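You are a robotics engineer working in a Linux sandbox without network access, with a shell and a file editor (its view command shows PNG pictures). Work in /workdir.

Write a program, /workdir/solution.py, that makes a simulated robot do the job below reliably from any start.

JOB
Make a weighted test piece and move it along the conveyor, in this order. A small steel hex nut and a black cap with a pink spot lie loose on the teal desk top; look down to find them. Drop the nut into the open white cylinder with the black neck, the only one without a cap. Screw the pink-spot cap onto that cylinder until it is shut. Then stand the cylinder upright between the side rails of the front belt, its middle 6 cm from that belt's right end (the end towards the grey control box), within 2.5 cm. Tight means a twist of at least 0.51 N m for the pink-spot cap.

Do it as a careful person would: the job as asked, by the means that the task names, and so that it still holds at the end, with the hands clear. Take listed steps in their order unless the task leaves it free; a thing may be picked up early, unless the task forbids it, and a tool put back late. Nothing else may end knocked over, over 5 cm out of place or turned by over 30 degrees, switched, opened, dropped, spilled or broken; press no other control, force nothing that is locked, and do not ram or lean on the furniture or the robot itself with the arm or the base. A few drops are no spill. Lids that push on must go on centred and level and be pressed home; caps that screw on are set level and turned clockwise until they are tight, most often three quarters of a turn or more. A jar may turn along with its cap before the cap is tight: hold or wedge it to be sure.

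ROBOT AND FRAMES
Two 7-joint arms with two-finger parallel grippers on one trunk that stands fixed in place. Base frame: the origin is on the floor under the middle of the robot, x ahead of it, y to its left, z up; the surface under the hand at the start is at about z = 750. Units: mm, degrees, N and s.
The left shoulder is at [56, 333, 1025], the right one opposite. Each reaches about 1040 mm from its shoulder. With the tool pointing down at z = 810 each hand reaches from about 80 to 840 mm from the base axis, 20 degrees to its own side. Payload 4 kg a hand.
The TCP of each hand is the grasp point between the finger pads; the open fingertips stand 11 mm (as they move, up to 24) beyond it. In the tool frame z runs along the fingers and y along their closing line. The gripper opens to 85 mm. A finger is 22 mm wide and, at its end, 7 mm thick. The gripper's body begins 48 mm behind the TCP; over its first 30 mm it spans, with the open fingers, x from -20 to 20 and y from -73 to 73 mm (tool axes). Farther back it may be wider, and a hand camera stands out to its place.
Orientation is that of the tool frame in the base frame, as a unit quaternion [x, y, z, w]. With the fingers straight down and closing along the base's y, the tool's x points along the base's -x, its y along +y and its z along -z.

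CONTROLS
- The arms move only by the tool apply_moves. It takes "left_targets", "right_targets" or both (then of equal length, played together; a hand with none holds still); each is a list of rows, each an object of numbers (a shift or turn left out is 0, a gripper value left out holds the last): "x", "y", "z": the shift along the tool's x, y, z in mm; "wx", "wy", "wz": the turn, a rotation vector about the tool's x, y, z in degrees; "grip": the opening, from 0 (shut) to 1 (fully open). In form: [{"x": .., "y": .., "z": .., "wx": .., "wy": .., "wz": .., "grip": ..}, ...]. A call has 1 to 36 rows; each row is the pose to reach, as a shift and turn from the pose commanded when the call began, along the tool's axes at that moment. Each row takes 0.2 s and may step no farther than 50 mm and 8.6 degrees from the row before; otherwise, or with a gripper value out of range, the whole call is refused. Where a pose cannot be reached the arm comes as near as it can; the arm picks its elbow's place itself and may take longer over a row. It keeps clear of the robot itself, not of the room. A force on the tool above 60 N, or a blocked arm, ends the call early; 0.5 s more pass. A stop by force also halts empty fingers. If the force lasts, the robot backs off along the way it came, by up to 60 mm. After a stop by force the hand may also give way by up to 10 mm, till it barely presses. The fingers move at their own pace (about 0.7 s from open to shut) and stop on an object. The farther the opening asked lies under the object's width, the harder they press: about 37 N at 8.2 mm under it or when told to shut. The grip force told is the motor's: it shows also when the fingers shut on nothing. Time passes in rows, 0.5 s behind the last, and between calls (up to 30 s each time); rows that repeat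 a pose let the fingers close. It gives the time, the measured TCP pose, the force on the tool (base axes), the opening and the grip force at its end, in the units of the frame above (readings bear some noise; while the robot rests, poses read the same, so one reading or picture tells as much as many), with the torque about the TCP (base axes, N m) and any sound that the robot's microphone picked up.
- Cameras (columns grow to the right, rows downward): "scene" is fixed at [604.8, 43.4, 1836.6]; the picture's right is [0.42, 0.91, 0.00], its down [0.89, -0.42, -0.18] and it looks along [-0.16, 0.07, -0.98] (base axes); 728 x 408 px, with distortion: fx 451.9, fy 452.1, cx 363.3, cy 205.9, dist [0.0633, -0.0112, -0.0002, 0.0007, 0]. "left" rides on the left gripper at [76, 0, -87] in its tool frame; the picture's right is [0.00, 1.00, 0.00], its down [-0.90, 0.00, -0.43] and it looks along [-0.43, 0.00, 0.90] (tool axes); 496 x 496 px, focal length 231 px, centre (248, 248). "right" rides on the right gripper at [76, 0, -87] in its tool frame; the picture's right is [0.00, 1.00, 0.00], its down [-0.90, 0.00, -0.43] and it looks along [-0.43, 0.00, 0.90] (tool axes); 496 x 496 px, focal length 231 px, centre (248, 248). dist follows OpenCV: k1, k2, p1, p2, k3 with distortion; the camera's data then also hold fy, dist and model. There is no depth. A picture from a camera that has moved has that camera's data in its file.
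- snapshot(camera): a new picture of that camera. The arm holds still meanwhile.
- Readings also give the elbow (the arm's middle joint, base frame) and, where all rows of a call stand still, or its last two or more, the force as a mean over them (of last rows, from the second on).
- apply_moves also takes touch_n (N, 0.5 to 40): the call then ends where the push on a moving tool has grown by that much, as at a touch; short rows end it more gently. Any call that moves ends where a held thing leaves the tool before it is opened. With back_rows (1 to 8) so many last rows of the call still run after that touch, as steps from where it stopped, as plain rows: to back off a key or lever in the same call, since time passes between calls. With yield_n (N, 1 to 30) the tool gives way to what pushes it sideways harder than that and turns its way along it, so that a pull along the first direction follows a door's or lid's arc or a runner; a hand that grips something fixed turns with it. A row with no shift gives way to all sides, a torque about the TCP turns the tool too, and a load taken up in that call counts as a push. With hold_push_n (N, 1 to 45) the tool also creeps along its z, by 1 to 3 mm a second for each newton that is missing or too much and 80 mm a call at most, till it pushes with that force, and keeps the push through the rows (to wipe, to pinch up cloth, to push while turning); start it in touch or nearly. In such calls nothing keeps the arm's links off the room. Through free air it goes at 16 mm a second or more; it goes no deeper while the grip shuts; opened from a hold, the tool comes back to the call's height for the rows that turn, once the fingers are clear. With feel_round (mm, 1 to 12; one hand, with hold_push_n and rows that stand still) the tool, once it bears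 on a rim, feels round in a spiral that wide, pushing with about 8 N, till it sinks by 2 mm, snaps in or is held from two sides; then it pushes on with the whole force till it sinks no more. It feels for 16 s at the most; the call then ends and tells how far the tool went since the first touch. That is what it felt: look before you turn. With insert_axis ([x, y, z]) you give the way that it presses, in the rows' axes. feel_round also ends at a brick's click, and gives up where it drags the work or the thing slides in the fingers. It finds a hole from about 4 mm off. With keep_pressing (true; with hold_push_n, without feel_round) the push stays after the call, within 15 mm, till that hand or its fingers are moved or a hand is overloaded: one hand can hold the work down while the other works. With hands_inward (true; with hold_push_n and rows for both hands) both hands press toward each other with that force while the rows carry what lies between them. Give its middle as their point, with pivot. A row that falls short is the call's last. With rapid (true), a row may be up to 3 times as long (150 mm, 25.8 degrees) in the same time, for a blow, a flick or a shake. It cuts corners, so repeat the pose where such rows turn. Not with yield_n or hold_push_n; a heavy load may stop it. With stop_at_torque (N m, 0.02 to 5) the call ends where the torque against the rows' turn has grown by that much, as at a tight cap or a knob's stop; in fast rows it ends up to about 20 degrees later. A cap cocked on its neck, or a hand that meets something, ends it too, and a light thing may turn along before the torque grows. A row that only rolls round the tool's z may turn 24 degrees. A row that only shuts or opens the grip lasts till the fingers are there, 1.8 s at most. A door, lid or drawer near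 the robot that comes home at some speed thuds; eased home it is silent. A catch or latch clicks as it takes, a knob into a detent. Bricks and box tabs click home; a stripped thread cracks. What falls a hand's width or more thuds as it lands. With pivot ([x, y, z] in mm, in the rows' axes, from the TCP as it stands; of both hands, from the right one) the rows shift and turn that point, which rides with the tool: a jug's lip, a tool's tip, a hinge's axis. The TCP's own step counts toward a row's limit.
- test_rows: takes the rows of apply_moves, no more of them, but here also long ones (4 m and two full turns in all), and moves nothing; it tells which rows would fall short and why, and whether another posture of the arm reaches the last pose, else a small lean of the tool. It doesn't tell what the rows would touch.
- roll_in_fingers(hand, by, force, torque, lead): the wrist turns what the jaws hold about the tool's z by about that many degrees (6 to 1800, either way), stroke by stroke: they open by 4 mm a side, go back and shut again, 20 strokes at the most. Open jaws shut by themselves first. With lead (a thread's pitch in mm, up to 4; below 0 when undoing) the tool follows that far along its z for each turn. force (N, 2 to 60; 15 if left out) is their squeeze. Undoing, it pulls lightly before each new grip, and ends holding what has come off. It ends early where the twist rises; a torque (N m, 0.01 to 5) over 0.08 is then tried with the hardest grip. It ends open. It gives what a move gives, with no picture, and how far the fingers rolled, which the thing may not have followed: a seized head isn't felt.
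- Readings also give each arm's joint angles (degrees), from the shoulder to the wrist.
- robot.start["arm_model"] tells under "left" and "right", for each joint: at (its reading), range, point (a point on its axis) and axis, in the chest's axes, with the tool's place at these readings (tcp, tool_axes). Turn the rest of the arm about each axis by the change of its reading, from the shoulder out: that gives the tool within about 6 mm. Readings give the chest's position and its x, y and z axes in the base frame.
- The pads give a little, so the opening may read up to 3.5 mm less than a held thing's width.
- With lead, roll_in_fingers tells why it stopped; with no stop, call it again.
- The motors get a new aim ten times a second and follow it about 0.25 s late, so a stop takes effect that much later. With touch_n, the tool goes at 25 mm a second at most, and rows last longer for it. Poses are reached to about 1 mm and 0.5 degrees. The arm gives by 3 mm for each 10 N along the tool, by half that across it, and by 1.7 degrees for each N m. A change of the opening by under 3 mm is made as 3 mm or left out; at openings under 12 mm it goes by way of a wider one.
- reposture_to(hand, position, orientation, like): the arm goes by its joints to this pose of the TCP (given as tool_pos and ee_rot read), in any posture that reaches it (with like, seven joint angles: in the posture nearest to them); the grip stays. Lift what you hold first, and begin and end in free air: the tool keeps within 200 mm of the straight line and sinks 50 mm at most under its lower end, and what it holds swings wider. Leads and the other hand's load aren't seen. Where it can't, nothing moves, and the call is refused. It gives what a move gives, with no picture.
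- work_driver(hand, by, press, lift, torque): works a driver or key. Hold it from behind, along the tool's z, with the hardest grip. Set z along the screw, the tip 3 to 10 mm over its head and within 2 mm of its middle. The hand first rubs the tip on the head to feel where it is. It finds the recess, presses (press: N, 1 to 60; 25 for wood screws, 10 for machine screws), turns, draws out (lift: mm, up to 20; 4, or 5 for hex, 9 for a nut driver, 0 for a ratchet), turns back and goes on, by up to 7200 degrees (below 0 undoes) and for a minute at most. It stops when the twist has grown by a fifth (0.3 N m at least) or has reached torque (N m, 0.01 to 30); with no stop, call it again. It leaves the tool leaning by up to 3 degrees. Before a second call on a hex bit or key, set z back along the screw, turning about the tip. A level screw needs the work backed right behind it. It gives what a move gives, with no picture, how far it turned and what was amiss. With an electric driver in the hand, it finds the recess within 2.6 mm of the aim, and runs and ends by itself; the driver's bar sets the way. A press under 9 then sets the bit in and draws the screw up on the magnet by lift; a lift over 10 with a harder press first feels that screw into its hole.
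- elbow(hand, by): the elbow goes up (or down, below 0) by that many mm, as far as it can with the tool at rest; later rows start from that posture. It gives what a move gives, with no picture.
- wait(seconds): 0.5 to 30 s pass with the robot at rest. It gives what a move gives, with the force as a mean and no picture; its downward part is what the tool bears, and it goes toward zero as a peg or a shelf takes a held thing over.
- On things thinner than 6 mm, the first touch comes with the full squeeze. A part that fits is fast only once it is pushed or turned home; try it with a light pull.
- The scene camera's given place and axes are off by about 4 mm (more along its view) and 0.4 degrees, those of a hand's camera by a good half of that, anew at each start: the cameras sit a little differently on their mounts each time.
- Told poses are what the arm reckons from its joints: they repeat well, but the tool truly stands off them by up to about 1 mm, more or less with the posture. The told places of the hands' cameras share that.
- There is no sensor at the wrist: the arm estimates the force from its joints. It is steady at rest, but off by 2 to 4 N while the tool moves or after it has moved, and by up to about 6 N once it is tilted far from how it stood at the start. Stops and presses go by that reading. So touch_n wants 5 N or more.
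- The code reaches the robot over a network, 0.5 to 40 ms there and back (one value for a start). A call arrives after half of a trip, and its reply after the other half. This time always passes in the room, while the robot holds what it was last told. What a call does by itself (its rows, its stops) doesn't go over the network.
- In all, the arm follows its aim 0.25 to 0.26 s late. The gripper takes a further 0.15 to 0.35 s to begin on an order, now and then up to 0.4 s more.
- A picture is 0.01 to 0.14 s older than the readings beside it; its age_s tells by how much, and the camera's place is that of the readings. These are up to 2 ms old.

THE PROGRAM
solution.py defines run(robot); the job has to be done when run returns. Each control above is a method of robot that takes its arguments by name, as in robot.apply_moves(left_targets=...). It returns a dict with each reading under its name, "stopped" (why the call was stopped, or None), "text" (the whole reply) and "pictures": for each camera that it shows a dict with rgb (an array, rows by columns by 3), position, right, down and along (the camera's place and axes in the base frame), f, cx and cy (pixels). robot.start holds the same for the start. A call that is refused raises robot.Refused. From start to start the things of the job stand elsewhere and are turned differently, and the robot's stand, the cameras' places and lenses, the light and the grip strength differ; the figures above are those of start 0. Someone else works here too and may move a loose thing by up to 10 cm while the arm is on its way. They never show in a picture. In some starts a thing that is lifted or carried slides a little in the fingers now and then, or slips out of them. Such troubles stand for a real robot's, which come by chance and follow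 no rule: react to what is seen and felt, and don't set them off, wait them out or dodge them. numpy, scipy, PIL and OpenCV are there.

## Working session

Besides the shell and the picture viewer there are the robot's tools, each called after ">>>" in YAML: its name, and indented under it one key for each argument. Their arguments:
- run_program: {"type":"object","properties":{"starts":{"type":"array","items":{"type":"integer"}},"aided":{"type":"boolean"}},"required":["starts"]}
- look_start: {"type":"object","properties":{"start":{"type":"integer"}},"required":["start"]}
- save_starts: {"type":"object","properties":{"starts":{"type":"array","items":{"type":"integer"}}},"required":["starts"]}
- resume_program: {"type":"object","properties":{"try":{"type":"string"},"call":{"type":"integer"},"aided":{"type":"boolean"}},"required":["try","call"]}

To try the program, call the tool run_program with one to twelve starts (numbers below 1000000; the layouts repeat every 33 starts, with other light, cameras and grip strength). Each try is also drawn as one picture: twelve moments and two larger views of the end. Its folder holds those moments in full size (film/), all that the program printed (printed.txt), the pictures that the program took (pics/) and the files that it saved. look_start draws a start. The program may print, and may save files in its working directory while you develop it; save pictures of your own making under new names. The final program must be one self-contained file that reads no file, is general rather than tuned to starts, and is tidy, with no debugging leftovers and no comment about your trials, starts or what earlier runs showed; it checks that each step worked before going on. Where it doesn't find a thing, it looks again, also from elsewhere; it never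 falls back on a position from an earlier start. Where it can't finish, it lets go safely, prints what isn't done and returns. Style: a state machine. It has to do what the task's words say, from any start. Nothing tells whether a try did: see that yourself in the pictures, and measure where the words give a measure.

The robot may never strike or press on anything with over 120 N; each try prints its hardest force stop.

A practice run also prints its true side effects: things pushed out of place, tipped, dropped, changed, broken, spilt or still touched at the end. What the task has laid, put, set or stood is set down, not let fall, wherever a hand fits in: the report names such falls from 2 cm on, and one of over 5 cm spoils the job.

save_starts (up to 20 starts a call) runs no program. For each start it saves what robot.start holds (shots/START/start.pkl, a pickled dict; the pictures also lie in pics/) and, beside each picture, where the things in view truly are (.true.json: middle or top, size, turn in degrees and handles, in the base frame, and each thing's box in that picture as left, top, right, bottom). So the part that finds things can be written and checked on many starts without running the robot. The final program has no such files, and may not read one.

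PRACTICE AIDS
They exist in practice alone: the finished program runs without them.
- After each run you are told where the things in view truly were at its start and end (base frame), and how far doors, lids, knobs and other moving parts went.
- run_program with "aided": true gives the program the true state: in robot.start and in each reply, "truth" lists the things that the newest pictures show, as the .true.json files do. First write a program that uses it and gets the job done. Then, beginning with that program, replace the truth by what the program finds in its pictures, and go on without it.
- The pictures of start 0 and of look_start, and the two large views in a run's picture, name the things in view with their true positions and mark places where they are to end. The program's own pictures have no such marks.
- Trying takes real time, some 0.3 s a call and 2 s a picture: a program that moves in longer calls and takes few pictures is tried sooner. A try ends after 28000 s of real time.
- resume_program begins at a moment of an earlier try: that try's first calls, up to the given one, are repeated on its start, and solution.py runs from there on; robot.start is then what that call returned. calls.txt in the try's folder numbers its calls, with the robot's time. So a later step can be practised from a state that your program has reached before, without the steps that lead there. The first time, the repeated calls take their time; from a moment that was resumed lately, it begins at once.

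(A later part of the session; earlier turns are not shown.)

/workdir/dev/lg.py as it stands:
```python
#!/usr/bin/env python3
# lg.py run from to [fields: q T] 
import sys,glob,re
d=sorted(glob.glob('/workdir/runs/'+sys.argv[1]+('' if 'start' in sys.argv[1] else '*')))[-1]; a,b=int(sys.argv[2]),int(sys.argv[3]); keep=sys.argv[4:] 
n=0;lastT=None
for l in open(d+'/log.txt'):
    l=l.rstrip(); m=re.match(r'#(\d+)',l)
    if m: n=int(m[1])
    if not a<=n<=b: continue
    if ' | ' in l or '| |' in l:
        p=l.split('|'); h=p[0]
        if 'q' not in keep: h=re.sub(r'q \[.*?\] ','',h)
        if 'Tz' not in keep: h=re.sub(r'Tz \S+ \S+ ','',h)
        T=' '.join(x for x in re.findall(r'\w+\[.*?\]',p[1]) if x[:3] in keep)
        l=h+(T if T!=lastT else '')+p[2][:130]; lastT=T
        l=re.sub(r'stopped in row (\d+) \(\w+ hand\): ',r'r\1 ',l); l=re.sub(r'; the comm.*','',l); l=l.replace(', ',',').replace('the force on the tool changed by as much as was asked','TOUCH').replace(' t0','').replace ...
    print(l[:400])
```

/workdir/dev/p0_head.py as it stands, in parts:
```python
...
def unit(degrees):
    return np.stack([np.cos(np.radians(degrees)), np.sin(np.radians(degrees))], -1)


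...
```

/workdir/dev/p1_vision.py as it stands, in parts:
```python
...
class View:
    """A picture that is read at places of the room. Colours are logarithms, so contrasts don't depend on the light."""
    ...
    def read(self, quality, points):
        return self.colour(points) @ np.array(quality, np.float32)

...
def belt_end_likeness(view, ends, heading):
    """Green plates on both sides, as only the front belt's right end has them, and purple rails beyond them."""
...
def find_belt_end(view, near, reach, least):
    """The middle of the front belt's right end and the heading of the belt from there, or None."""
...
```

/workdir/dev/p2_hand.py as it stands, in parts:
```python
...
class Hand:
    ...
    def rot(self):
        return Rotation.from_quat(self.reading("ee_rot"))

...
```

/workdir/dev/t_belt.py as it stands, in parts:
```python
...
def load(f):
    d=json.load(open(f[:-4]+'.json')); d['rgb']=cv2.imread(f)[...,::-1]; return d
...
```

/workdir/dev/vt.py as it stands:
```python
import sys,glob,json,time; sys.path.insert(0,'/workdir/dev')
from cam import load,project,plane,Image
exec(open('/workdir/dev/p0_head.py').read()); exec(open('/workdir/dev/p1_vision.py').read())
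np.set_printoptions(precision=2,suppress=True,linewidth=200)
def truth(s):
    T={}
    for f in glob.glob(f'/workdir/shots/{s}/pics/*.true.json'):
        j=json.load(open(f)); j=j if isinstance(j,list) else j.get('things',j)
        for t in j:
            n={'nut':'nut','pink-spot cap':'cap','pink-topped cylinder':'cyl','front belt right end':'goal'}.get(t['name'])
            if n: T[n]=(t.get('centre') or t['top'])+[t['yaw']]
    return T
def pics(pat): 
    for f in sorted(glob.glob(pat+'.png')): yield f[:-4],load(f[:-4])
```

>>> run_program:
  starts: [35,1022,1033,1001,1037,1006]
  aided: true

```text
start 35: the program ran to its end; ended at 245 s after 140 calls; force stops 0; side effects: none; picture: runs/037_start35/film.png
truly, at the start (base frame, mm): nut middle [358.0, -343.0, 754.0], turned 16.0 degrees; pink-topped cylinder middle [600.0, 289.0, 864.0], turned -90.0 degrees; front belt right end top [598.0, -130.0, 829.0], turned -90.0 degrees; front drive wheel middle [590.0, -166.0, 801.0], turned to 0.0 degrees (shut 0.0, open 360.0); pink-spot cap middle [420.0, -70.0, 756.0], turned -90.0 degrees; front belt selector middle [496.0, -372.0, 802.0], turned to 0.0 degrees (shut -45.0, open 45.0); sensor lead middle [584.0, -178.0, 759.0]; speed table note middle [519.0, -271.0, 751.0], its own corners [[466.0, -221.0, 750.0], [466.0, -321.0, 750.0], [571.0, -321.0, 750.0], [571.0, -221.0, 750.0]], 100% lying open; power switch middle [559.0, -360.0, 796.0], turned to 11.0 degrees (shut -11.0, open 11.0); control lead middle [679.0, -187.0, 788.0]; rear belt selector middle [496.0, -438.0, 802.0], turned to 0.0 degrees (shut -45.0, open 45.0); pin note middle [611.0, -261.0, 750.0], its own corners [[587.0, -220.0, 750.0], [606.0, -308.0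, 750.0], [636.0, -301.0, 750.0], [617.0, -213.0, 750.0]], 100% lying open
truly, at the end (base frame, mm): nut middle [597.0, -130.0, 837.0], turned 62.0 degrees; pink-topped cylinder middle [599.0, -128.0, 864.0], turned -114.0 degrees; front belt right end top [598.0, -130.0, 829.0], turned -90.0 degrees; pink-spot cap middle [599.0, -128.0, 896.0], turned 51.0 degrees; front drive wheel middle [590.0, -166.0, 801.0], turned to 0.0 degrees (shut 0.0, open 360.0); sensor lead middle [584.0, -178.0, 759.0]; control lead middle [679.0, -187.0, 788.0]; speed table note middle [519.0, -271.0, 751.0], its own corners [[466.0, -221.0, 750.0], [466.0, -321.0, 750.0], [571.0, -321.0, 750.0], [571.0, -221.0, 750.0]], 100% lying open; pin note middle [611.0, -261.0, 750.0], its own corners [[587.0, -220.0, 750.0], [606.0, -308.0, 750.0], [636.0, -301.0, 750.0], [617.0, -213.0, 750.0]], 100% lying open; wiring list middle [757.0, -256.0, 750.0], turned -87.0 degrees; front idler wheel middle [591.0, 309.0, 801.0], turned to 0.0 degrees (shut 0.0, open 360.0); rear drive wheel middle [843.0, -154.0, 801.0], turned to 0.0 degrees (shut 0.0, open 360.0); jog button middle [559.0, -485.0, 794.0], slid to -0.0 (shut 0.0, open 3.0); mains cord middle [675.0, -428.0, 757.0]; speed dial middle [496.0, -504.0, 802.0], turned to 90.0 degrees (shut 0.0, open 180.0); reset button middle [559.0, -520.0, 794.0], slid to -0.0 (shut 0.0, open 3.0)
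truly, parts that move: front drive wheel turns from 0 (shut) to 360 (open) degrees: 0 at the start, 0 to 0 on the way, 0 at the end; front belt selector turns from -45 (shut) to 45 (open) degrees: 0 at the start, 0 to 0 on the way, 0 at the end; power switch turns from -11 (shut) to 11 (open) degrees: 11 at the start, 11 to 11 on the way, 11 at the end; rear belt selector turns from -45 (shut) to 45 (open) degrees: 0 at the start, 0 to 0 on the way, 0 at the end; jog button slides from 0 (shut) to 3 (open) mm: -0 at the start, -0 to -0 on the way, -0 at the end; laptop lid turns from 0 (shut) to 135 (open) degrees: 100.9 at the start, 100.9 to 100.9 on the way, 100.9 at the end; rear drive wheel turns from 0 (shut) to 360 (open) degrees: 0 at the start, 0 to 0 on the way, 0 at the end; speed dial turns from 0 (shut) to 180 (open) degrees: 90 at the start, 90 to 90 on the way, 90 at the end
The cap is tight, at 1.01 N m.
The test piece is made and stands at the belt's right end.

start 1022: the program ran to its end; ended at 203 s after 118 calls; force stops 0; side effects: none; picture: runs/037_start1022/film.png
truly, at the start (base frame, mm): nut middle [267.0, -102.0, 754.0], turned -6.0 degrees; pink-topped cylinder middle [600.0, 339.0, 864.0], turned -90.0 degrees; front belt right end top [598.0, -80.0, 829.0], turned -90.0 degrees; pink-spot cap middle [420.0, -20.0, 756.0], turned -90.0 degrees; front drive wheel middle [590.0, -116.0, 801.0], turned to 0.0 degrees (shut 0.0, open 360.0); front idler wheel middle [591.0, 359.0, 801.0], turned to 0.0 degrees (shut 0.0, open 360.0); sensor lead middle [584.0, -128.0, 759.0]
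truly, at the end (base frame, mm): nut middle [599.0, -78.0, 837.0], turned 52.0 degrees; pink-topped cylinder middle [598.0, -79.0, 864.0], turned -115.0 degrees; front belt right end top [598.0, -80.0, 829.0], turned -90.0 degrees; pink-spot cap middle [598.0, -79.0, 896.0], turned 47.0 degrees; front drive wheel middle [590.0, -116.0, 801.0], turned to 0.0 degrees (shut 0.0, open 360.0); sensor lead middle [584.0, -128.0, 759.0]; control lead middle [679.0, -137.0, 788.0]; speed table note middle [519.0, -221.0, 751.0], its own corners [[466.0, -171.0, 750.0], [466.0, -271.0, 750.0], [571.0, -271.0, 750.0], [571.0, -171.0, 750.0]], 100% lying open; pin note middle [611.0, -211.0, 750.0], its own corners [[587.0, -170.0, 750.0], [606.0, -258.0, 750.0], [636.0, -251.0, 750.0], [617.0, -163.0, 750.0]], 100% lying open; front idler wheel middle [591.0, 359.0, 801.0], turned to 0.0 degrees (shut 0.0, open 360.0); wiring list middle [757.0, -206.0, 750.0], turned -87.0 degrees; rear drive wheel middle [843.0, -104.0, 801.0], turned to 0.0 degrees (shut 0.0, open 360.0); mains cord middle [675.0, -378.0, 757.0]; black laptop middle [753.0, -378.0, 760.0], turned -80.0 degrees; laptop lid middle [886.0, -354.0, 885.0], turned to 100.9 degrees (shut 0.0, open 135.0); sealed antistatic sachet middle [886.0, -204.0, 753.0], turned -81.0 degrees
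truly, parts that move: front drive wheel turns from 0 (shut) to 360 (open) degrees: 0 at the start, 0 to 0 on the way, 0 at the end; front idler wheel turns from 0 (shut) to 360 (open) degrees: 0 at the start, 0 to 0 on the way, 0 at the end; power switch turns from -11 (shut) to 11 (open) degrees: 11 at the start, 11 to 11 on the way, 11 at the end; front belt selector turns from -45 (shut) to 45 (open) degrees: 0 at the start, 0 to 0 on the way, 0 at the end; rear belt selector turns from -45 (shut) to 45 (open) degrees: 0 at the start, 0 to 0 on the way, 0 at the end; laptop lid turns from 0 (shut) to 135 (open) degrees: 100.9 at the start, 100.9 to 100.9 on the way, 100.9 at the end; jog button slides from 0 (shut) to 3 (open) mm: -0 at the start, -0 to -0 on the way, -0 at the end; rear drive wheel turns from 0 (shut) to 360 (open) degrees: 0 at the start, 0 to 0 on the way, 0 at the end
The cap is tight, at 1.05 N m.
The test piece is made and stands at the belt's right end.

start 1033: the program ran to its end; ended at 222 s after 131 calls; force stops 0; side effects: none; picture: runs/037_start1033/film.png
truly, at the start (base frame, mm): nut middle [329.0, -294.0, 754.0], turned -30.0 degrees; pink-topped cylinder middle [650.0, 339.0, 864.0], turned -90.0 degrees; front belt right end top [648.0, -80.0, 829.0], turned -90.0 degrees; pink-spot cap middle [470.0, -20.0, 756.0], turned -90.0 degrees; front drive wheel middle [640.0, -116.0, 801.0], turned to 0.0 degrees (shut 0.0, open 360.0); front belt selector middle [546.0, -322.0, 802.0], turned to 0.0 degrees (shut -45.0, open 45.0); speed table note middle [569.0, -221.0, 751.0], its own corners [[516.0, -171.0, 750.0], [516.0, -271.0, 750.0], [621.0, -271.0, 750.0], [621.0, -171.0, 750.0]],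 100% lying open; sensor lead middle [634.0, -128.0, 759.0]; power switch middle [609.0, -310.0, 796.0], turned to 11.0 degrees (shut -11.0, open 11.0); rear belt selector middle [546.0, -388.0, 802.0], turned to 0.0 degrees (shut -45.0, open 45.0); pin note middle [661.0, -211.0, 750.0], its own corners [[637.0, -170.0, 750.0], [656.0, -258.0, 750.0], [686.0, -251.0, 750.0], [667.0, -163.0, 750.0]], 100% lying open; control lead middle [729.0, -137.0, 788.0]; speed dial middle [546.0, -454.0, 802.0], turned to 90.0 degrees (shut 0.0, open 180.0)
truly, at the end (base frame, mm): nut middle [648.0, -80.0, 837.0], turned 50.0 degrees; pink-topped cylinder middle [648.0, -79.0, 864.0], turned -116.0 degrees; front belt right end top [648.0, -80.0, 829.0], turned -90.0 degrees; pink-spot cap middle [648.0, -79.0, 896.0], turned 36.0 degrees; front drive wheel middle [640.0, -116.0, 801.0], turned to 0.0 degrees (shut 0.0, open 360.0); sensor lead middle [634.0, -128.0, 759.0]; control lead middle [729.0, -137.0, 788.0]; speed table note middle [569.0, -221.0, 751.0], its own corners [[516.0, -171.0, 750.0], [516.0, -271.0, 750.0], [621.0, -271.0, 750.0], [621.0, -171.0, 750.0]], 100% lying open; power switch middle [609.0, -310.0, 796.0], turned to 11.0 degrees (shut -11.0, open 11.0); pin note middle [661.0, -211.0, 750.0], its own corners [[637.0, -170.0, 750.0], [656.0, -258.0, 750.0], [686.0, -251.0, 750.0], [667.0, -163.0, 750.0]], 100% lying open; front belt selector middle [546.0, -322.0, 802.0], turned to 0.0 degrees (shut -45.0, open 45.0); rear belt selector middle [546.0, -388.0, 802.0], turned to 0.0 degrees (shut -45.0, open 45.0); wiring list middle [807.0, -206.0, 750.0], turned -87.0 degrees; front idler wheel middle [641.0, 359.0, 801.0], turned to 0.0 degrees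 (shut 0.0, open 360.0); rear drive wheel middle [893.0, -104.0, 801.0], turned to 0.0 degrees (shut 0.0, open 360.0); jog button middle [609.0, -435.0, 794.0], slid to -0.0 (shut 0.0, open 3.0)
truly, parts that move: front drive wheel turns from 0 (shut) to 360 (open) degrees: 0 at the start, 0 to 0 on the way, 0 at the end; front belt selector turns from -45 (shut) to 45 (open) degrees: 0 at the start, 0 to 0 on the way, 0 at the end; power switch turns from -11 (shut) to 11 (open) degrees: 11 at the start, 11 to 11 on the way, 11 at the end; rear belt selector turns from -45 (shut) to 45 (open) degrees: 0 at the start, 0 to 0 on the way, 0 at the end; speed dial turns from 0 (shut) to 180 (open) degrees: 90 at the start, 90 to 90 on the way, 90 at the end; front idler wheel turns from 0 (shut) to 360 (open) degrees: 0 at the start, 0 to 0 on the way, 0 at the end; jog button slides from 0 (shut) to 3 (open) mm: -0 at the start, -0 to -0 on the way, -0 at the end; rear drive wheel turns from 0 (shut) to 360 (open) degrees: 0 at the start, 0 to 0 on the way, 0 at the end
Trouble while bringing to the cylinder: stopped in row 15 (left hand): the held thing left the tool; the commanded pose is now the measured one.
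The cap is tight, at 0.85 N m.
The test piece is made and stands at the belt's right end.

start 1001: the program ran to its end; ended at 220 s after 133 calls; force stops 0; side effects: none; picture: runs/037_start1001/film.png
truly, at the start (base frame, mm): nut middle [376.0, -161.0, 754.0], turned 32.0 degrees; pink-topped cylinder middle [600.0, 289.0, 864.0], turned -90.0 degrees; front belt right end top [598.0, -130.0, 829.0], turned -90.0 degrees; front drive wheel middle [590.0, -166.0, 801.0], turned to 0.0 degrees (shut 0.0, open 360.0); pink-spot cap middle [420.0, -70.0, 756.0], turned -90.0 degrees; sensor lead middle [584.0, -178.0, 759.0]; speed table note middle [519.0, -271.0, 751.0], its own corners [[466.0, -221.0, 750.0], [466.0, -321.0, 750.0], [571.0, -321.0, 750.0], [571.0, -221.0, 750.0]], 100% lying open; front belt selector middle [496.0, -372.0, 802.0], turned to 0.0 degrees (shut -45.0, open 45.0); control lead middle [679.0, -187.0, 788.0]; power switch middle [559.0, -360.0, 796.0], turned to 11.0 degrees (shut -11.0, open 11.0); pin note middle [611.0, -261.0, 750.0], its own corners [[587.0, -220.0, 750.0], [606.0, -308.0, 750.0], [636.0, -301.0, 750.0], [617.0, -213.0, 750.0]], 100% lying open; rear belt selector middle [496.0, -438.0, 802.0], turned to 0.0 degrees (shut -45.0, open 45.0)
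truly, at the end (base frame, mm): nut middle [599.0, -127.0, 837.0], turned 115.0 degrees; pink-topped cylinder middle [599.0, -127.0, 864.0], turned -112.0 degrees; front belt right end top [598.0, -130.0, 829.0], turned -90.0 degrees; pink-spot cap middle [599.0, -127.0, 896.0], turned 82.0 degrees; front drive wheel middle [590.0, -166.0, 801.0], turned to 0.0 degrees (shut 0.0, open 360.0); sensor lead middle [584.0, -178.0, 759.0]; control lead middle [679.0, -187.0, 788.0]; speed table note middle [519.0, -271.0, 751.0], its own corners [[466.0, -221.0, 750.0], [466.0, -321.0, 750.0], [571.0, -321.0, 750.0], [571.0, -221.0, 750.0]], 100% lying open; pin note middle [611.0, -261.0, 750.0], its own corners [[587.0, -220.0, 750.0], [606.0, -308.0, 750.0], [636.0, -301.0, 750.0], [617.0, -213.0, 750.0]], 100% lying open; front idler wheel middle [591.0, 309.0, 801.0], turned to 0.0 degrees (shut 0.0, open 360.0); wiring list middle [757.0, -256.0, 750.0], turned -87.0 degrees; rear drive wheel middle [843.0, -154.0, 801.0], turned to 0.0 degrees (shut 0.0, open 360.0); jog button middle [559.0, -485.0, 794.0], slid to -0.0 (shut 0.0, open 3.0); mains cord middle [675.0, -428.0, 757.0]; speed dial middle [496.0, -504.0, 802.0], turned to 90.0 degrees (shut 0.0, open 180.0); reset button middle [559.0, -520.0, 794.0], slid to -0.0 (shut 0.0, open 3.0)
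truly, parts that move: front drive wheel turns from 0 (shut) to 360 (open) degrees: 0 at the start, 0 to 0 on the way, 0 at the end; front belt selector turns from -45 (shut) to 45 (open) degrees: 0 at the start, 0 to 0 on the way, 0 at the end; power switch turns from -11 (shut) to 11 (open) degrees: 11 at the start, 11 to 11 on the way, 11 at the end; rear belt selector turns from -45 (shut) to 45 (open) degrees: 0 at the start, 0 to 0 on the way, 0 at the end; jog button slides from 0 (shut) to 3 (open) mm: -0 at the start, -0 to -0 on the way, -0 at the end; laptop lid turns from 0 (shut) to 135 (open) degrees: 100.9 at the start, 100.9 to 100.9 on the way, 100.9 at the end; speed dial turns from 0 (shut) to 180 (open) degrees: 90 at the start, 90 to 90 on the way, 90 at the end; rear drive wheel turns from 0 (shut) to 360 (open) degrees: 0 at the start, 0 to 0 on the way, 0 at the end
Trouble while picking up: stopped in row 1 (left hand): the held thing left the tool; the commanded pose is now the measured one.
The cap is tight, at 1.05 N m.
The test piece is made and stands at the belt's right end.

start 1037: the program ran to its end; ended at 204 s after 117 calls; force stops 0; side effects: none; picture: runs/037_start1037/film.png
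truly, at the start (base frame, mm): nut middle [410.0, -247.0, 754.0], turned -91.0 degrees; pink-topped cylinder middle [650.0, 289.0, 864.0], turned -90.0 degrees; front belt right end top [648.0, -130.0, 829.0], turned -90.0 degrees
truly, at the end (base frame, mm): nut middle [652.0, -125.0, 837.0], turned 2.0 degrees; pink-topped cylinder middle [653.0, -125.0, 864.0], turned -113.0 degrees; front belt right end top [648.0, -130.0, 829.0], turned -90.0 degrees; pink-spot cap middle [653.0, -125.0, 896.0], turned 46.0 degrees; front drive wheel middle [640.0, -166.0, 801.0], turned to 0.0 degrees (shut 0.0, open 360.0); sensor lead middle [634.0, -178.0, 759.0]; control lead middle [729.0, -187.0, 788.0]; speed table note middle [569.0, -271.0, 751.0], its own corners [[516.0, -221.0, 750.0], [516.0, -321.0, 750.0], [621.0, -321.0, 750.0], [621.0, -221.0, 750.0]], 100% lying open; power switch middle [609.0, -360.0, 796.0], turned to 11.0 degrees (shut -11.0, open 11.0); pin note middle [661.0, -261.0, 750.0], its own corners [[637.0, -220.0, 750.0], [656.0, -308.0, 750.0], [686.0, -301.0, 750.0], [667.0, -213.0, 750.0]], 100% lying open; front belt selector middle [546.0, -372.0, 802.0], turned to 0.0 degrees (shut -45.0, open 45.0); rear belt selector middle [546.0, -438.0, 802.0], turned to 0.0 degrees (shut -45.0, open 45.0); wiring list middle [807.0, -256.0, 750.0], turned -87.0 degrees; rear drive wheel middle [893.0, -154.0, 801.0], turned to 0.0 degrees (shut 0.0, open 360.0); front idler wheel middle [641.0, 309.0, 801.0], turned to 0.0 degrees (shut 0.0, open 360.0); jog button middle [609.0, -485.0, 794.0], slid to -0.0 (shut 0.0, open 3.0)
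truly, parts that move: front drive wheel turns from 0 (shut) to 360 (open) degrees: 0 at the start, 0 to 0 on the way, 0 at the end; power switch turns from -11 (shut) to 11 (open) degrees: 11 at the start, 11 to 11 on the way, 11 at the end; front belt selector turns from -45 (shut) to 45 (open) degrees: 0 at the start, 0 to 0 on the way, 0 at the end; rear drive wheel turns from 0 (shut) to 360 (open) degrees: 0 at the start, 0 to 0 on the way, 0 at the end; rear belt selector turns from -45 (shut) to 45 (open) degrees: 0 at the start, 0 to 0 on the way, 0 at the end; laptop lid turns from 0 (shut) to 135 (open) degrees: 100.9 at the start, 100.9 to 100.9 on the way, 100.9 at the end; jog button slides from 0 (shut) to 3 (open) mm: -0 at the start, -0 to -0 on the way, -0 at the end; speed dial turns from 0 (shut) to 180 (open) degrees: 90 at the start, 90 to 90 on the way, 90 at the end
The cap is tight, at 0.99 N m.
The test piece is made and stands at the belt's right end.

start 1006: the program ran to its end; ended at 236 s after 131 calls; force stops 0; side effects: none; picture: runs/037_start1006/film.png
truly, at the start (base frame, mm): nut middle [295.0, -31.0, 754.0], turned -141.0 degrees; pink-topped cylinder middle [600.0, 289.0, 864.0], turned -90.0 degrees; front belt right end top [598.0, -130.0, 829.0], turned -90.0 degrees; front drive wheel middle [590.0, -166.0, 801.0], turned to 0.0 degrees (shut 0.0, open 360.0); pink-spot cap middle [420.0, -70.0, 756.0], turned -90.0 degrees; sensor lead middle [584.0, -178.0, 759.0]; control lead middle [679.0, -187.0, 788.0]; speed table note middle [519.0, -271.0, 751.0], its own corners [[466.0, -221.0, 750.0], [466.0, -321.0, 750.0], [571.0, -321.0, 750.0], [571.0, -221.0, 750.0]], 100% lying open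; front belt selector middle [496.0, -372.0, 802.0], turned to 0.0 degrees (shut -45.0, open 45.0); pin note middle [611.0, -261.0, 750.0], its own corners [[587.0, -220.0, 750.0], [606.0, -308.0, 750.0], [636.0, -301.0, 750.0], [617.0, -213.0, 750.0]], 100% lying open
truly, at the end (base frame, mm): nut middle [595.0, -130.0, 837.0], turned 159.0 degrees; pink-topped cylinder middle [594.0, -129.0, 864.0], turned 156.0 degrees; pink-spot cap middle [594.0, -129.0, 896.0], turned -40.0 degrees; front drive wheel middle [590.0, -166.0, 801.0], turned to 0.0 degrees (shut 0.0, open 360.0); sensor lead middle [584.0, -178.0, 759.0]; control lead middle [679.0, -187.0, 788.0]; speed table note middle [519.0, -271.0, 751.0], its own corners [[466.0, -221.0, 750.0], [466.0, -321.0, 750.0], [571.0, -321.0, 750.0], [571.0, -221.0, 750.0]], 100% lying open; power switch middle [559.0, -360.0, 796.0], turned to 11.0 degrees (shut -11.0, open 11.0); pin note middle [611.0, -261.0, 750.0], its own corners [[587.0, -220.0, 750.0], [606.0, -308.0, 750.0], [636.0, -301.0, 750.0], [617.0, -213.0, 750.0]], 100% lying open; rear belt selector middle [496.0, -438.0, 802.0], turned to 0.0 degrees (shut -45.0, open 45.0); front idler wheel middle [591.0, 309.0, 801.0], turned to 0.0 degrees (shut 0.0, open 360.0); wiring list middle [757.0, -256.0, 750.0], turned -87.0 degrees; rear drive wheel middle [843.0, -154.0, 801.0], turned to 0.0 degrees (shut 0.0, open 360.0); jog button middle [559.0, -485.0, 794.0], slid to -0.0 (shut 0.0, open 3.0); mains cord middle [675.0, -428.0, 757.0]; speed dial middle [496.0, -504.0, 802.0], turned to 90.0 degrees (shut 0.0, open 180.0)
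truly, parts that move: front drive wheel turns from 0 (shut) to 360 (open) degrees: 0 at the start, 0 to 0 on the way, 0 at the end; front belt selector turns from -45 (shut) to 45 (open) degrees: 0 at the start, 0 to 0 on the way, 0 at the end; front idler wheel turns from 0 (shut) to 360 (open) degrees: 0 at the start, 0 to 0 on the way, 0 at the end; power switch turns from -11 (shut) to 11 (open) degrees: 11 at the start, 11 to 11 on the way, 11 at the end; rear drive wheel turns from 0 (shut) to 360 (open) degrees: 0 at the start, 0 to 0 on the way, 0 at the end; rear belt selector turns from -45 (shut) to 45 (open) degrees: 0 at the start, 0 to 0 on the way, 0 at the end; jog button slides from 0 (shut) to 3 (open) mm: -0 at the start, -0 to -0 on the way, -0 at the end; mode dial turns from 0 (shut) to 60 (open) degrees: 0 at the start, 0 to 0 on the way, 0 at the end
The cap is tight, at 0.99 N m.
The test piece is made and stands at the belt's right end.
```

```bash
cd /workdir && python3 dev/sum.py 037; cp dev/clean_v3.py solution.py
```

```text
== 037_start1001
sight [595.92,-98.1] [599.58,288.83] ; nut_glint 0.37 1.9 ; slide [-0.38,0.0,-0.27,0.0,0.0,0.0] [-1.66,-0.7,1.94,0.0,-0.42,-1.29] ; turn_cap 0.06 0.26 -0.08 0.55 1.05
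 drop [599.1, 288.5, 898.7] [599, 288, 902, 145, 0] [600, 289, 864, -90, 0] -> [599, 289, 837, 137, 0] [600, 289, 864, -90, 0]
 set [599.7, 288.7, 890.0] [601, 289, 898, 2, 0] [601, 289, 864, -90, 0] 
  END [ 0.9 -0.0 0.8 ] [ 1.2 -0.7 -3.2] [ 595.9 -188.1 ] 89.5 [ 597.1 -126.7 ] 279.4  REL 258 [598.0, -130.0, 829.0, -90.0, 0] [599.0, -127.0, 864.0, -112.0, 0]
== 037_start1006
sight [595.96,-98.15] [599.33,289.61] ; nut_glint 0.32 1.83 ; slide [0.37,0.0,0.26,0.0,0.0,0.0] [0.53,-0.31,-0.36,0.0,0.52,-0.6] ; turn_cap 0.09 -0.05 -0.06 0.55 0.74 0.77 0.72 1.0
 drop [599.7, 289.9, 898.1] [600, 290, 903, -95, 1] [600, 289, 864, -90, 0] -> [599, 290, 837, -87, 0] [600, 289, 864, -90, 0]
 set [599.4, 288.6, 892.2] [600, 289, 898, -20, 0] [600, 289, 864, -90, 0] 
  END [-2.0 -0.3 1.8] [ 0.1 -0.5 -0.5] [ 595.9 -188.1] 89.5 [ 594.5 -127.5] 392.3  REL 266 [598.0, -130.0, 829.0, -90.0, 0] [594.0, -129.0, 864.0, 156.0, 0]
== 037_start1022
sight [595.83,-49.81] [599.78,338.21] ; nut_glint 0.36 1.86 ; slide [-0.29,0.0,-0.2,0.0,0.0,0.0] [-0.56,-0.83,0.31,0.0,0.54,0.56] ; turn_cap 0.16 0.13 -0.09 0.55 1.05
 drop [600.2, 338.5, 898.0] [600, 339, 902, 85, 0] [600, 339, 864, -90, 0] -> [600, 339, 837, 77, 0] [600, 339, 864, -90, 0]
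 set [600.4, 338.0, 898.5] [601, 339, 905, -21, 0] [600, 339, 864, -90, 0] felt
  END [-2.3 1.0 0.3] [ 1.0 -1.4 -0.1] [ 595.8 -139.8] 89.5 [595.3 -79.0] 292.8  REL 267 [598.0, -80.0, 829.0, -90.0, 0] [598.0, -79.0, 864.0, -115.0, 0]
== 037_start1033
sight [645.74,-50.58] [648.72,338.91] ; nut_glint 0.47 1.87 ; slide [-0.84,0.0,-0.58,0.0,0.0,0.0] [0.18,-0.95,0.37,0.0,0.12,0.35] ; turn_cap 0.07 0.04 -0.1 0.55 0.86
 drop [648.8, 338.9, 898.5] [650, 340, 904, 85, 0] [650, 339, 864, -90, 0] -> [650, 339, 837, 76, 0] [650, 339, 864, -90, 0]
 set [648.9, 339.0, 891.4] [650, 340, 898, -35, 0] [650, 340, 864, -90, 0] 
  END [ 2.3 0.6 -0.0 ] [-0.7 0.7 1.4] [ 645.7 -140.5] 89.6 [646.1 -80.1] 292.4  REL 263 [648.0, -80.0, 829.0, -90.0, 0] [648.0, -79.0, 864.0, -116.0, 0]
== 037_start1037
sight [645.82,-100.08] [649.01,288.46] ; nut_glint 0.23 1.61 ; slide [-0.02,0.0,-0.01,0.0,0.0,0.0] [-0.7,-0.61,-3.84,0.0,-0.78,4.49] ; turn_cap 0.02 0.06 0.09 0.55 0.99
 drop [649.7, 287.9, 897.3] [650, 288, 901, 25, 0] [650, 289, 864, -90, 0] -> [650, 288, 838, 25, 3] [649, 290, 865, -90, 3]
 set [648.8, 288.7, 898.4] [650, 290, 905, -25, 1] [650, 289, 864, -90, 0] felt
  END [-0.6 2.6 -3.5] [ 1.3 -2.3 -14.4] [ 647.3 -190.0] 89.8 [ 647.5 -129.8 ] 291.3  REL 266 [648.0, -130.0, 829.0, -90.0, 0] [653.0, -125.0, 864.0, -113.0, 0]
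== 037_start35
sight [597.04,-97.58] [600.66,288.27] ; nut_glint 0.38 1.81 ; slide [-0.31,0.0,-0.21,0.0,0.0,0.0] [-0.6,0.58,0.0,0.0,-0.02,-0.04] ; turn_cap 0.09 0.1 0.16 0.55 1.01
 drop [600.7, 288.0, 899.0] [600, 288, 903, 85, 0] [600, 289, 864, -90, 0] -> [599, 285, 837, 85, 0] [600, 289, 864, -90, 0]
 set [598.4, 287.4, 899.1] [598, 287, 905, -20, 0] [599, 289, 864, -90, 0] felt
  END [0.9 1.1 2.7] [ 0.4 -2.2 -2.2] [ 598.6 -187.5 ] 89.7 [ 599.8 -125.7] 291.2  REL 265 [598.0, -130.0, 829.0, -90.0, 0] [599.0, -128.0, 864.0, -114.0, 0]
```

```bash
cd /workdir && n=$(grep -m1 " set_cap a" runs/037_start1001/log.txt | cut -d' ' -f1 | tr -d '#'); python3 dev/lg.py 037_start1001 $n $((n+36)) Tz cap cyl | cut -c1-200; python3 - <<'EOF'
exec(open('/workdir/dev/vt.py').read())
for f in sorted(glob.glob('/workdir/runs/037_start1037/d*find_belt_right.png')):
    p=load(f[:-4]); rot=Rotation.from_quat(p['rot'])
    for e in ([0,0,0],[1.3,-2.3,-14.4]):
        v=View(p,rot.apply(e)); r=find_belt_end(v,(650,-190),40,0); print(f[-24:],r,r[0]+90*unit(r[1]),belt_end_likeness(v,*r))
EOF
```

```text
#85 108.9 set_cap aL [599.9,288.2,906.8] y205 F [-2,0,0] Tz 0.11 0.16 o 37.2 32 cap[601,289,915,2,1] cyl[600,289,864,-90,0]
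#86 112.8 set_cap aL [599.6,288.6,890.0] y205 F [0,0,1] Tz 0.06 0.13 o 37.2 32 cap[601,289,898,2,0] cyl[601,289,864,-90,0] r16 TOUCH
#87 113.5 set_cap aL [599.7,288.7,890.0] y205 F [0,0,1] Tz 0.07 0.13 o 37.2 32 
#88 121.2 hold rR [742.8,-330.5,1067.2] y180 t84 F [-1,-2,-1] Tz 0.04 0.41 o 85.2 0 cap[600,289,898,2,0] cyl[600,289,864,-90,0]
#89 124.5 hold rR [466.1,226.9,986.6] y205 t84 F [2,1,-1] Tz 0.09 0.27 o 85.2 0 
#90 125.8 hold aR [544.7,263.6,843.6] y205 t84 F [-1,0,0] Tz 0.14 0.24 o 85.2 0 
#91 128.9 hold aR [599.4,288.9,828.9] y205 t84 F [-1,0,0] Tz 0.14 0.31 o 85.2 0 
#92 131.1 hold aR [599.1,289.1,829.1] y205 t84 F [0,2,-1] Tz 0.14 0.43 o 39.2 31 cap[601,288,898,2,1] cyl[601,288,864,-90,1]
#93 131.9 start_thread aL [599.6,287.8,890.1] y205 F [0,-3,2] Tz 0.15 0.45 o 37.2 32 
#94 134.0 start_thread aL [599.9,288.4,889.7] y160 F [2,-2,5] Tz 0.03 0.21 o 37.2 32 cap[601,288,898,-43,0] cyl[601,288,864,-90,0]
#95 134.7 start_thread aL [599.5,288.9,889.7] y160 F [2,-2,2] Tz 0.03 0.21 o 37.2 32 
TAP turn_cap 0.06
#96 136.1 start_thread aL [599.9,288.9,893.4] y160 F [1,0,-5] Tz -0.01 0.06 o 37.2 32 cap[601,288,902,-43,0] cyl[601,288,868,-90,1]
#97 137.4 start_thread aL [599.9,289.8,897.7] y160 F [2,-1,-8] Tz -0.02 -0.25 o 37.2 32 cap[601,289,906,-42,1] cyl[601,289,872,-90,1]
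#98 140.6 start_thread aL [600.0,288.1,889.6] y160 F [0,-1,0] Tz -0.03 0.19 o 37.2 32 cap[601,288,898,-43,1] cyl[601,287,864,-90,1] r13 TOUCH
#99 141.8 screw aL [599.3,289.3,889.8] y160 F [1,-1,-1] Tz 0.0 0.17 o 50.0 0 cap[601,287,898,-42,0] cyl[601,287,864,-90,0]
#100 144.7 screw aL [599.8,288.4,889.6] y250 F [0,1,1] Tz 0.11 0.18 o 50.0 0 cap[601,288,898,-42,0] cyl[601,287,864,-90,0]
#101 146.0 screw aL [600.1,287.6,890.1] y250 F [1,0,0] Tz 0.04 0.28 o 37.2 32 cap[600,288,898,-42,0] cyl[600,288,864,-90,0]
#102 149.8 screw aL [600.4,287.3,889.2] y160 F [2,2,1] Tz 0.21 -0.08 o 37.2 32 cap[601,287,897,-132,0] cyl[601,287,864,-90,0]
TAP turn_cap 0.26
#103 150.9 screw aL [599.9,287.8,888.5] y160 F [0,1,0] Tz 0.14 0.01 o 50.4 0 
#104 154.1 screw aL [600.1,288.2,890.6] y250 F [0,-1,0] Tz 0.06 0.02 o 50.4 0 
#105 155.4 screw aL [600.0,287.2,890.8] y250 F [2,0,0] Tz 0.13 0.05 o 37.2 32 cap[600,288,897,-132,0] cyl[600,288,864,-90,0]
#106 159.4 screw aL [600.1,287.7,890.0] y160 F [1,0,3] Tz 0.08 0.16 o 37.2 32 cap[601,287,896,138,0] cyl[601,287,864,-90,0]
TAP turn_cap -0.08
#107 160.5 screw aL [599.5,287.5,889.3] y160 F [2,1,0] Tz 0.06 0.15 o 50.0 0 
#108 163.4 screw aL [599.9,288.2,889.8] y250 F [-1,0,-1] Tz -0.09 0.16 o 50.0 0 
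#109 165.1 screw aL [600.5,288.0,890.3] y250 F [1,0,0] Tz -0.17 0.16 o 37.2 31 cap[600,288,896,138,0] cyl[601,288,864,-90,0]
#110 167.8 screw aL [600.7,287.3,890.1] y221 F [0,-1,0] Tz -0.19 0.48 o 37.2 32 cap[601,287,896,109,0] cyl[601,287,864,-90,0] r6 the torque grew by the amount asked
TAP turn_cap 0.55
#111 168.9 tighten aL [600.6,287.3,890.1] y221 F [0,-1,0] Tz 0.0 0.17 o 50.4 0 cap[601,287,896,108,0] cyl[601,287,864,-90,0]
#112 170.3 tighten aL [599.7,287.7,890.4] y250 F [0,-1,0] Tz -0.02 0.19 o 50.4 0 
#113 172.1 tighten aL [600.5,287.5,889.7] y250 F [2,0,0] Tz -0.03 0.19 o 37.2 32 cap[600,287,896,108,0] cyl[600,287,864,-90,0]
#114 177.1 tighten aL [599.5,286.6,890.0] y224 F [-1,0,-1] Tz 0.44 -0.24 o 37.2 32 cap[600,287,896,82,1] cyl[599,287,864,-112,1] r15 the torque grew by the amount asked
TAP turn_cap 1.05
PRINT The cap is tight, at 1.05 N m.
#115 178.2 tighten aL [599.5,286.6,890.0] y224 F [-1,0,-1] Tz 0.32 -0.11 o 50.4 0 cap[600,287,896,83,1] cyl[599,286,864,-112,1]
#116 179.3 tighten aL [599.2,286.5,972.2] y224 F [0,0,-2] Tz 0.02 -0.11 o 50.4 0 cap[600,287,896,83,1] cyl[599,287,864,-112,1]
#117 181.4 tighten aL [420.9,480.8,1040.2] y202 F [0,0,-1] Tz 0.23 -0.14 o 50.4 0 cap[599,287,896,83,1] cyl[599,287,864,-112,1]
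#118 182.9 inspect aR [599.8,289.3,829.1] y203 t84 F [-2,1,5] Tz 0.26 -0.16 o 37.6 29 cap[600,287,896,83,1] cyl[600,287,864,-112,1]
#119 185.1 inspect aR [599.8,289.2,828.8] y203 t84 F [0,2,0] Tz 0.25 -0.16 o 85.2 0 cap[599,287,896,82,0] cyl[599,287,864,-112,0]
#120 186.4 inspect aR [553.0,268.9,837.3] y203 t83 F [0,1,0] Tz 0.24 -0.03 o 85.2 0 
#121 187.9 inspect aR [549.3,239.0,863.3] y225 t70 F [0,1,-2] Tz 0.23 0.11 o 85.2 0 
/d00_find_belt_right.png (array([ 646.4, -192.2]), np.float64(90.0)) [ 646.4 -102.2] 0.9231537
/d00_find_belt_right.png (array([ 649.43, -189.18]), np.float64(91.0)) [647.86 -99.2 ] 0.8007412
/d01_find_belt_right.png (array([ 647.2, -189.2]), np.float64(90.0)) [647.2 -99.2] 0.9672518
/d01_find_belt_right.png (array([ 646.6, -189.8]), np.float64(90.0)) [646.6 -99.8] 0.8921511
/d02_find_belt_right.png (array([ 647.6, -192.4]), np.float64(90.0)) [ 647.6 -102.4] 0.9021339
/d02_find_belt_right.png (array([ 643.6, -185. ]), np.float64(90.0)) [643.6 -95. ] 0.8077606
/d03_find_belt_right.png (array([ 647.4, -189.4]), np.float64(90.0)) [647.4 -99.4] 0.880202
/d03_find_belt_right.png (array([ 644.4, -188.8]), np.float64(90.0)) [644.4 -98.8] 0.82457125
```

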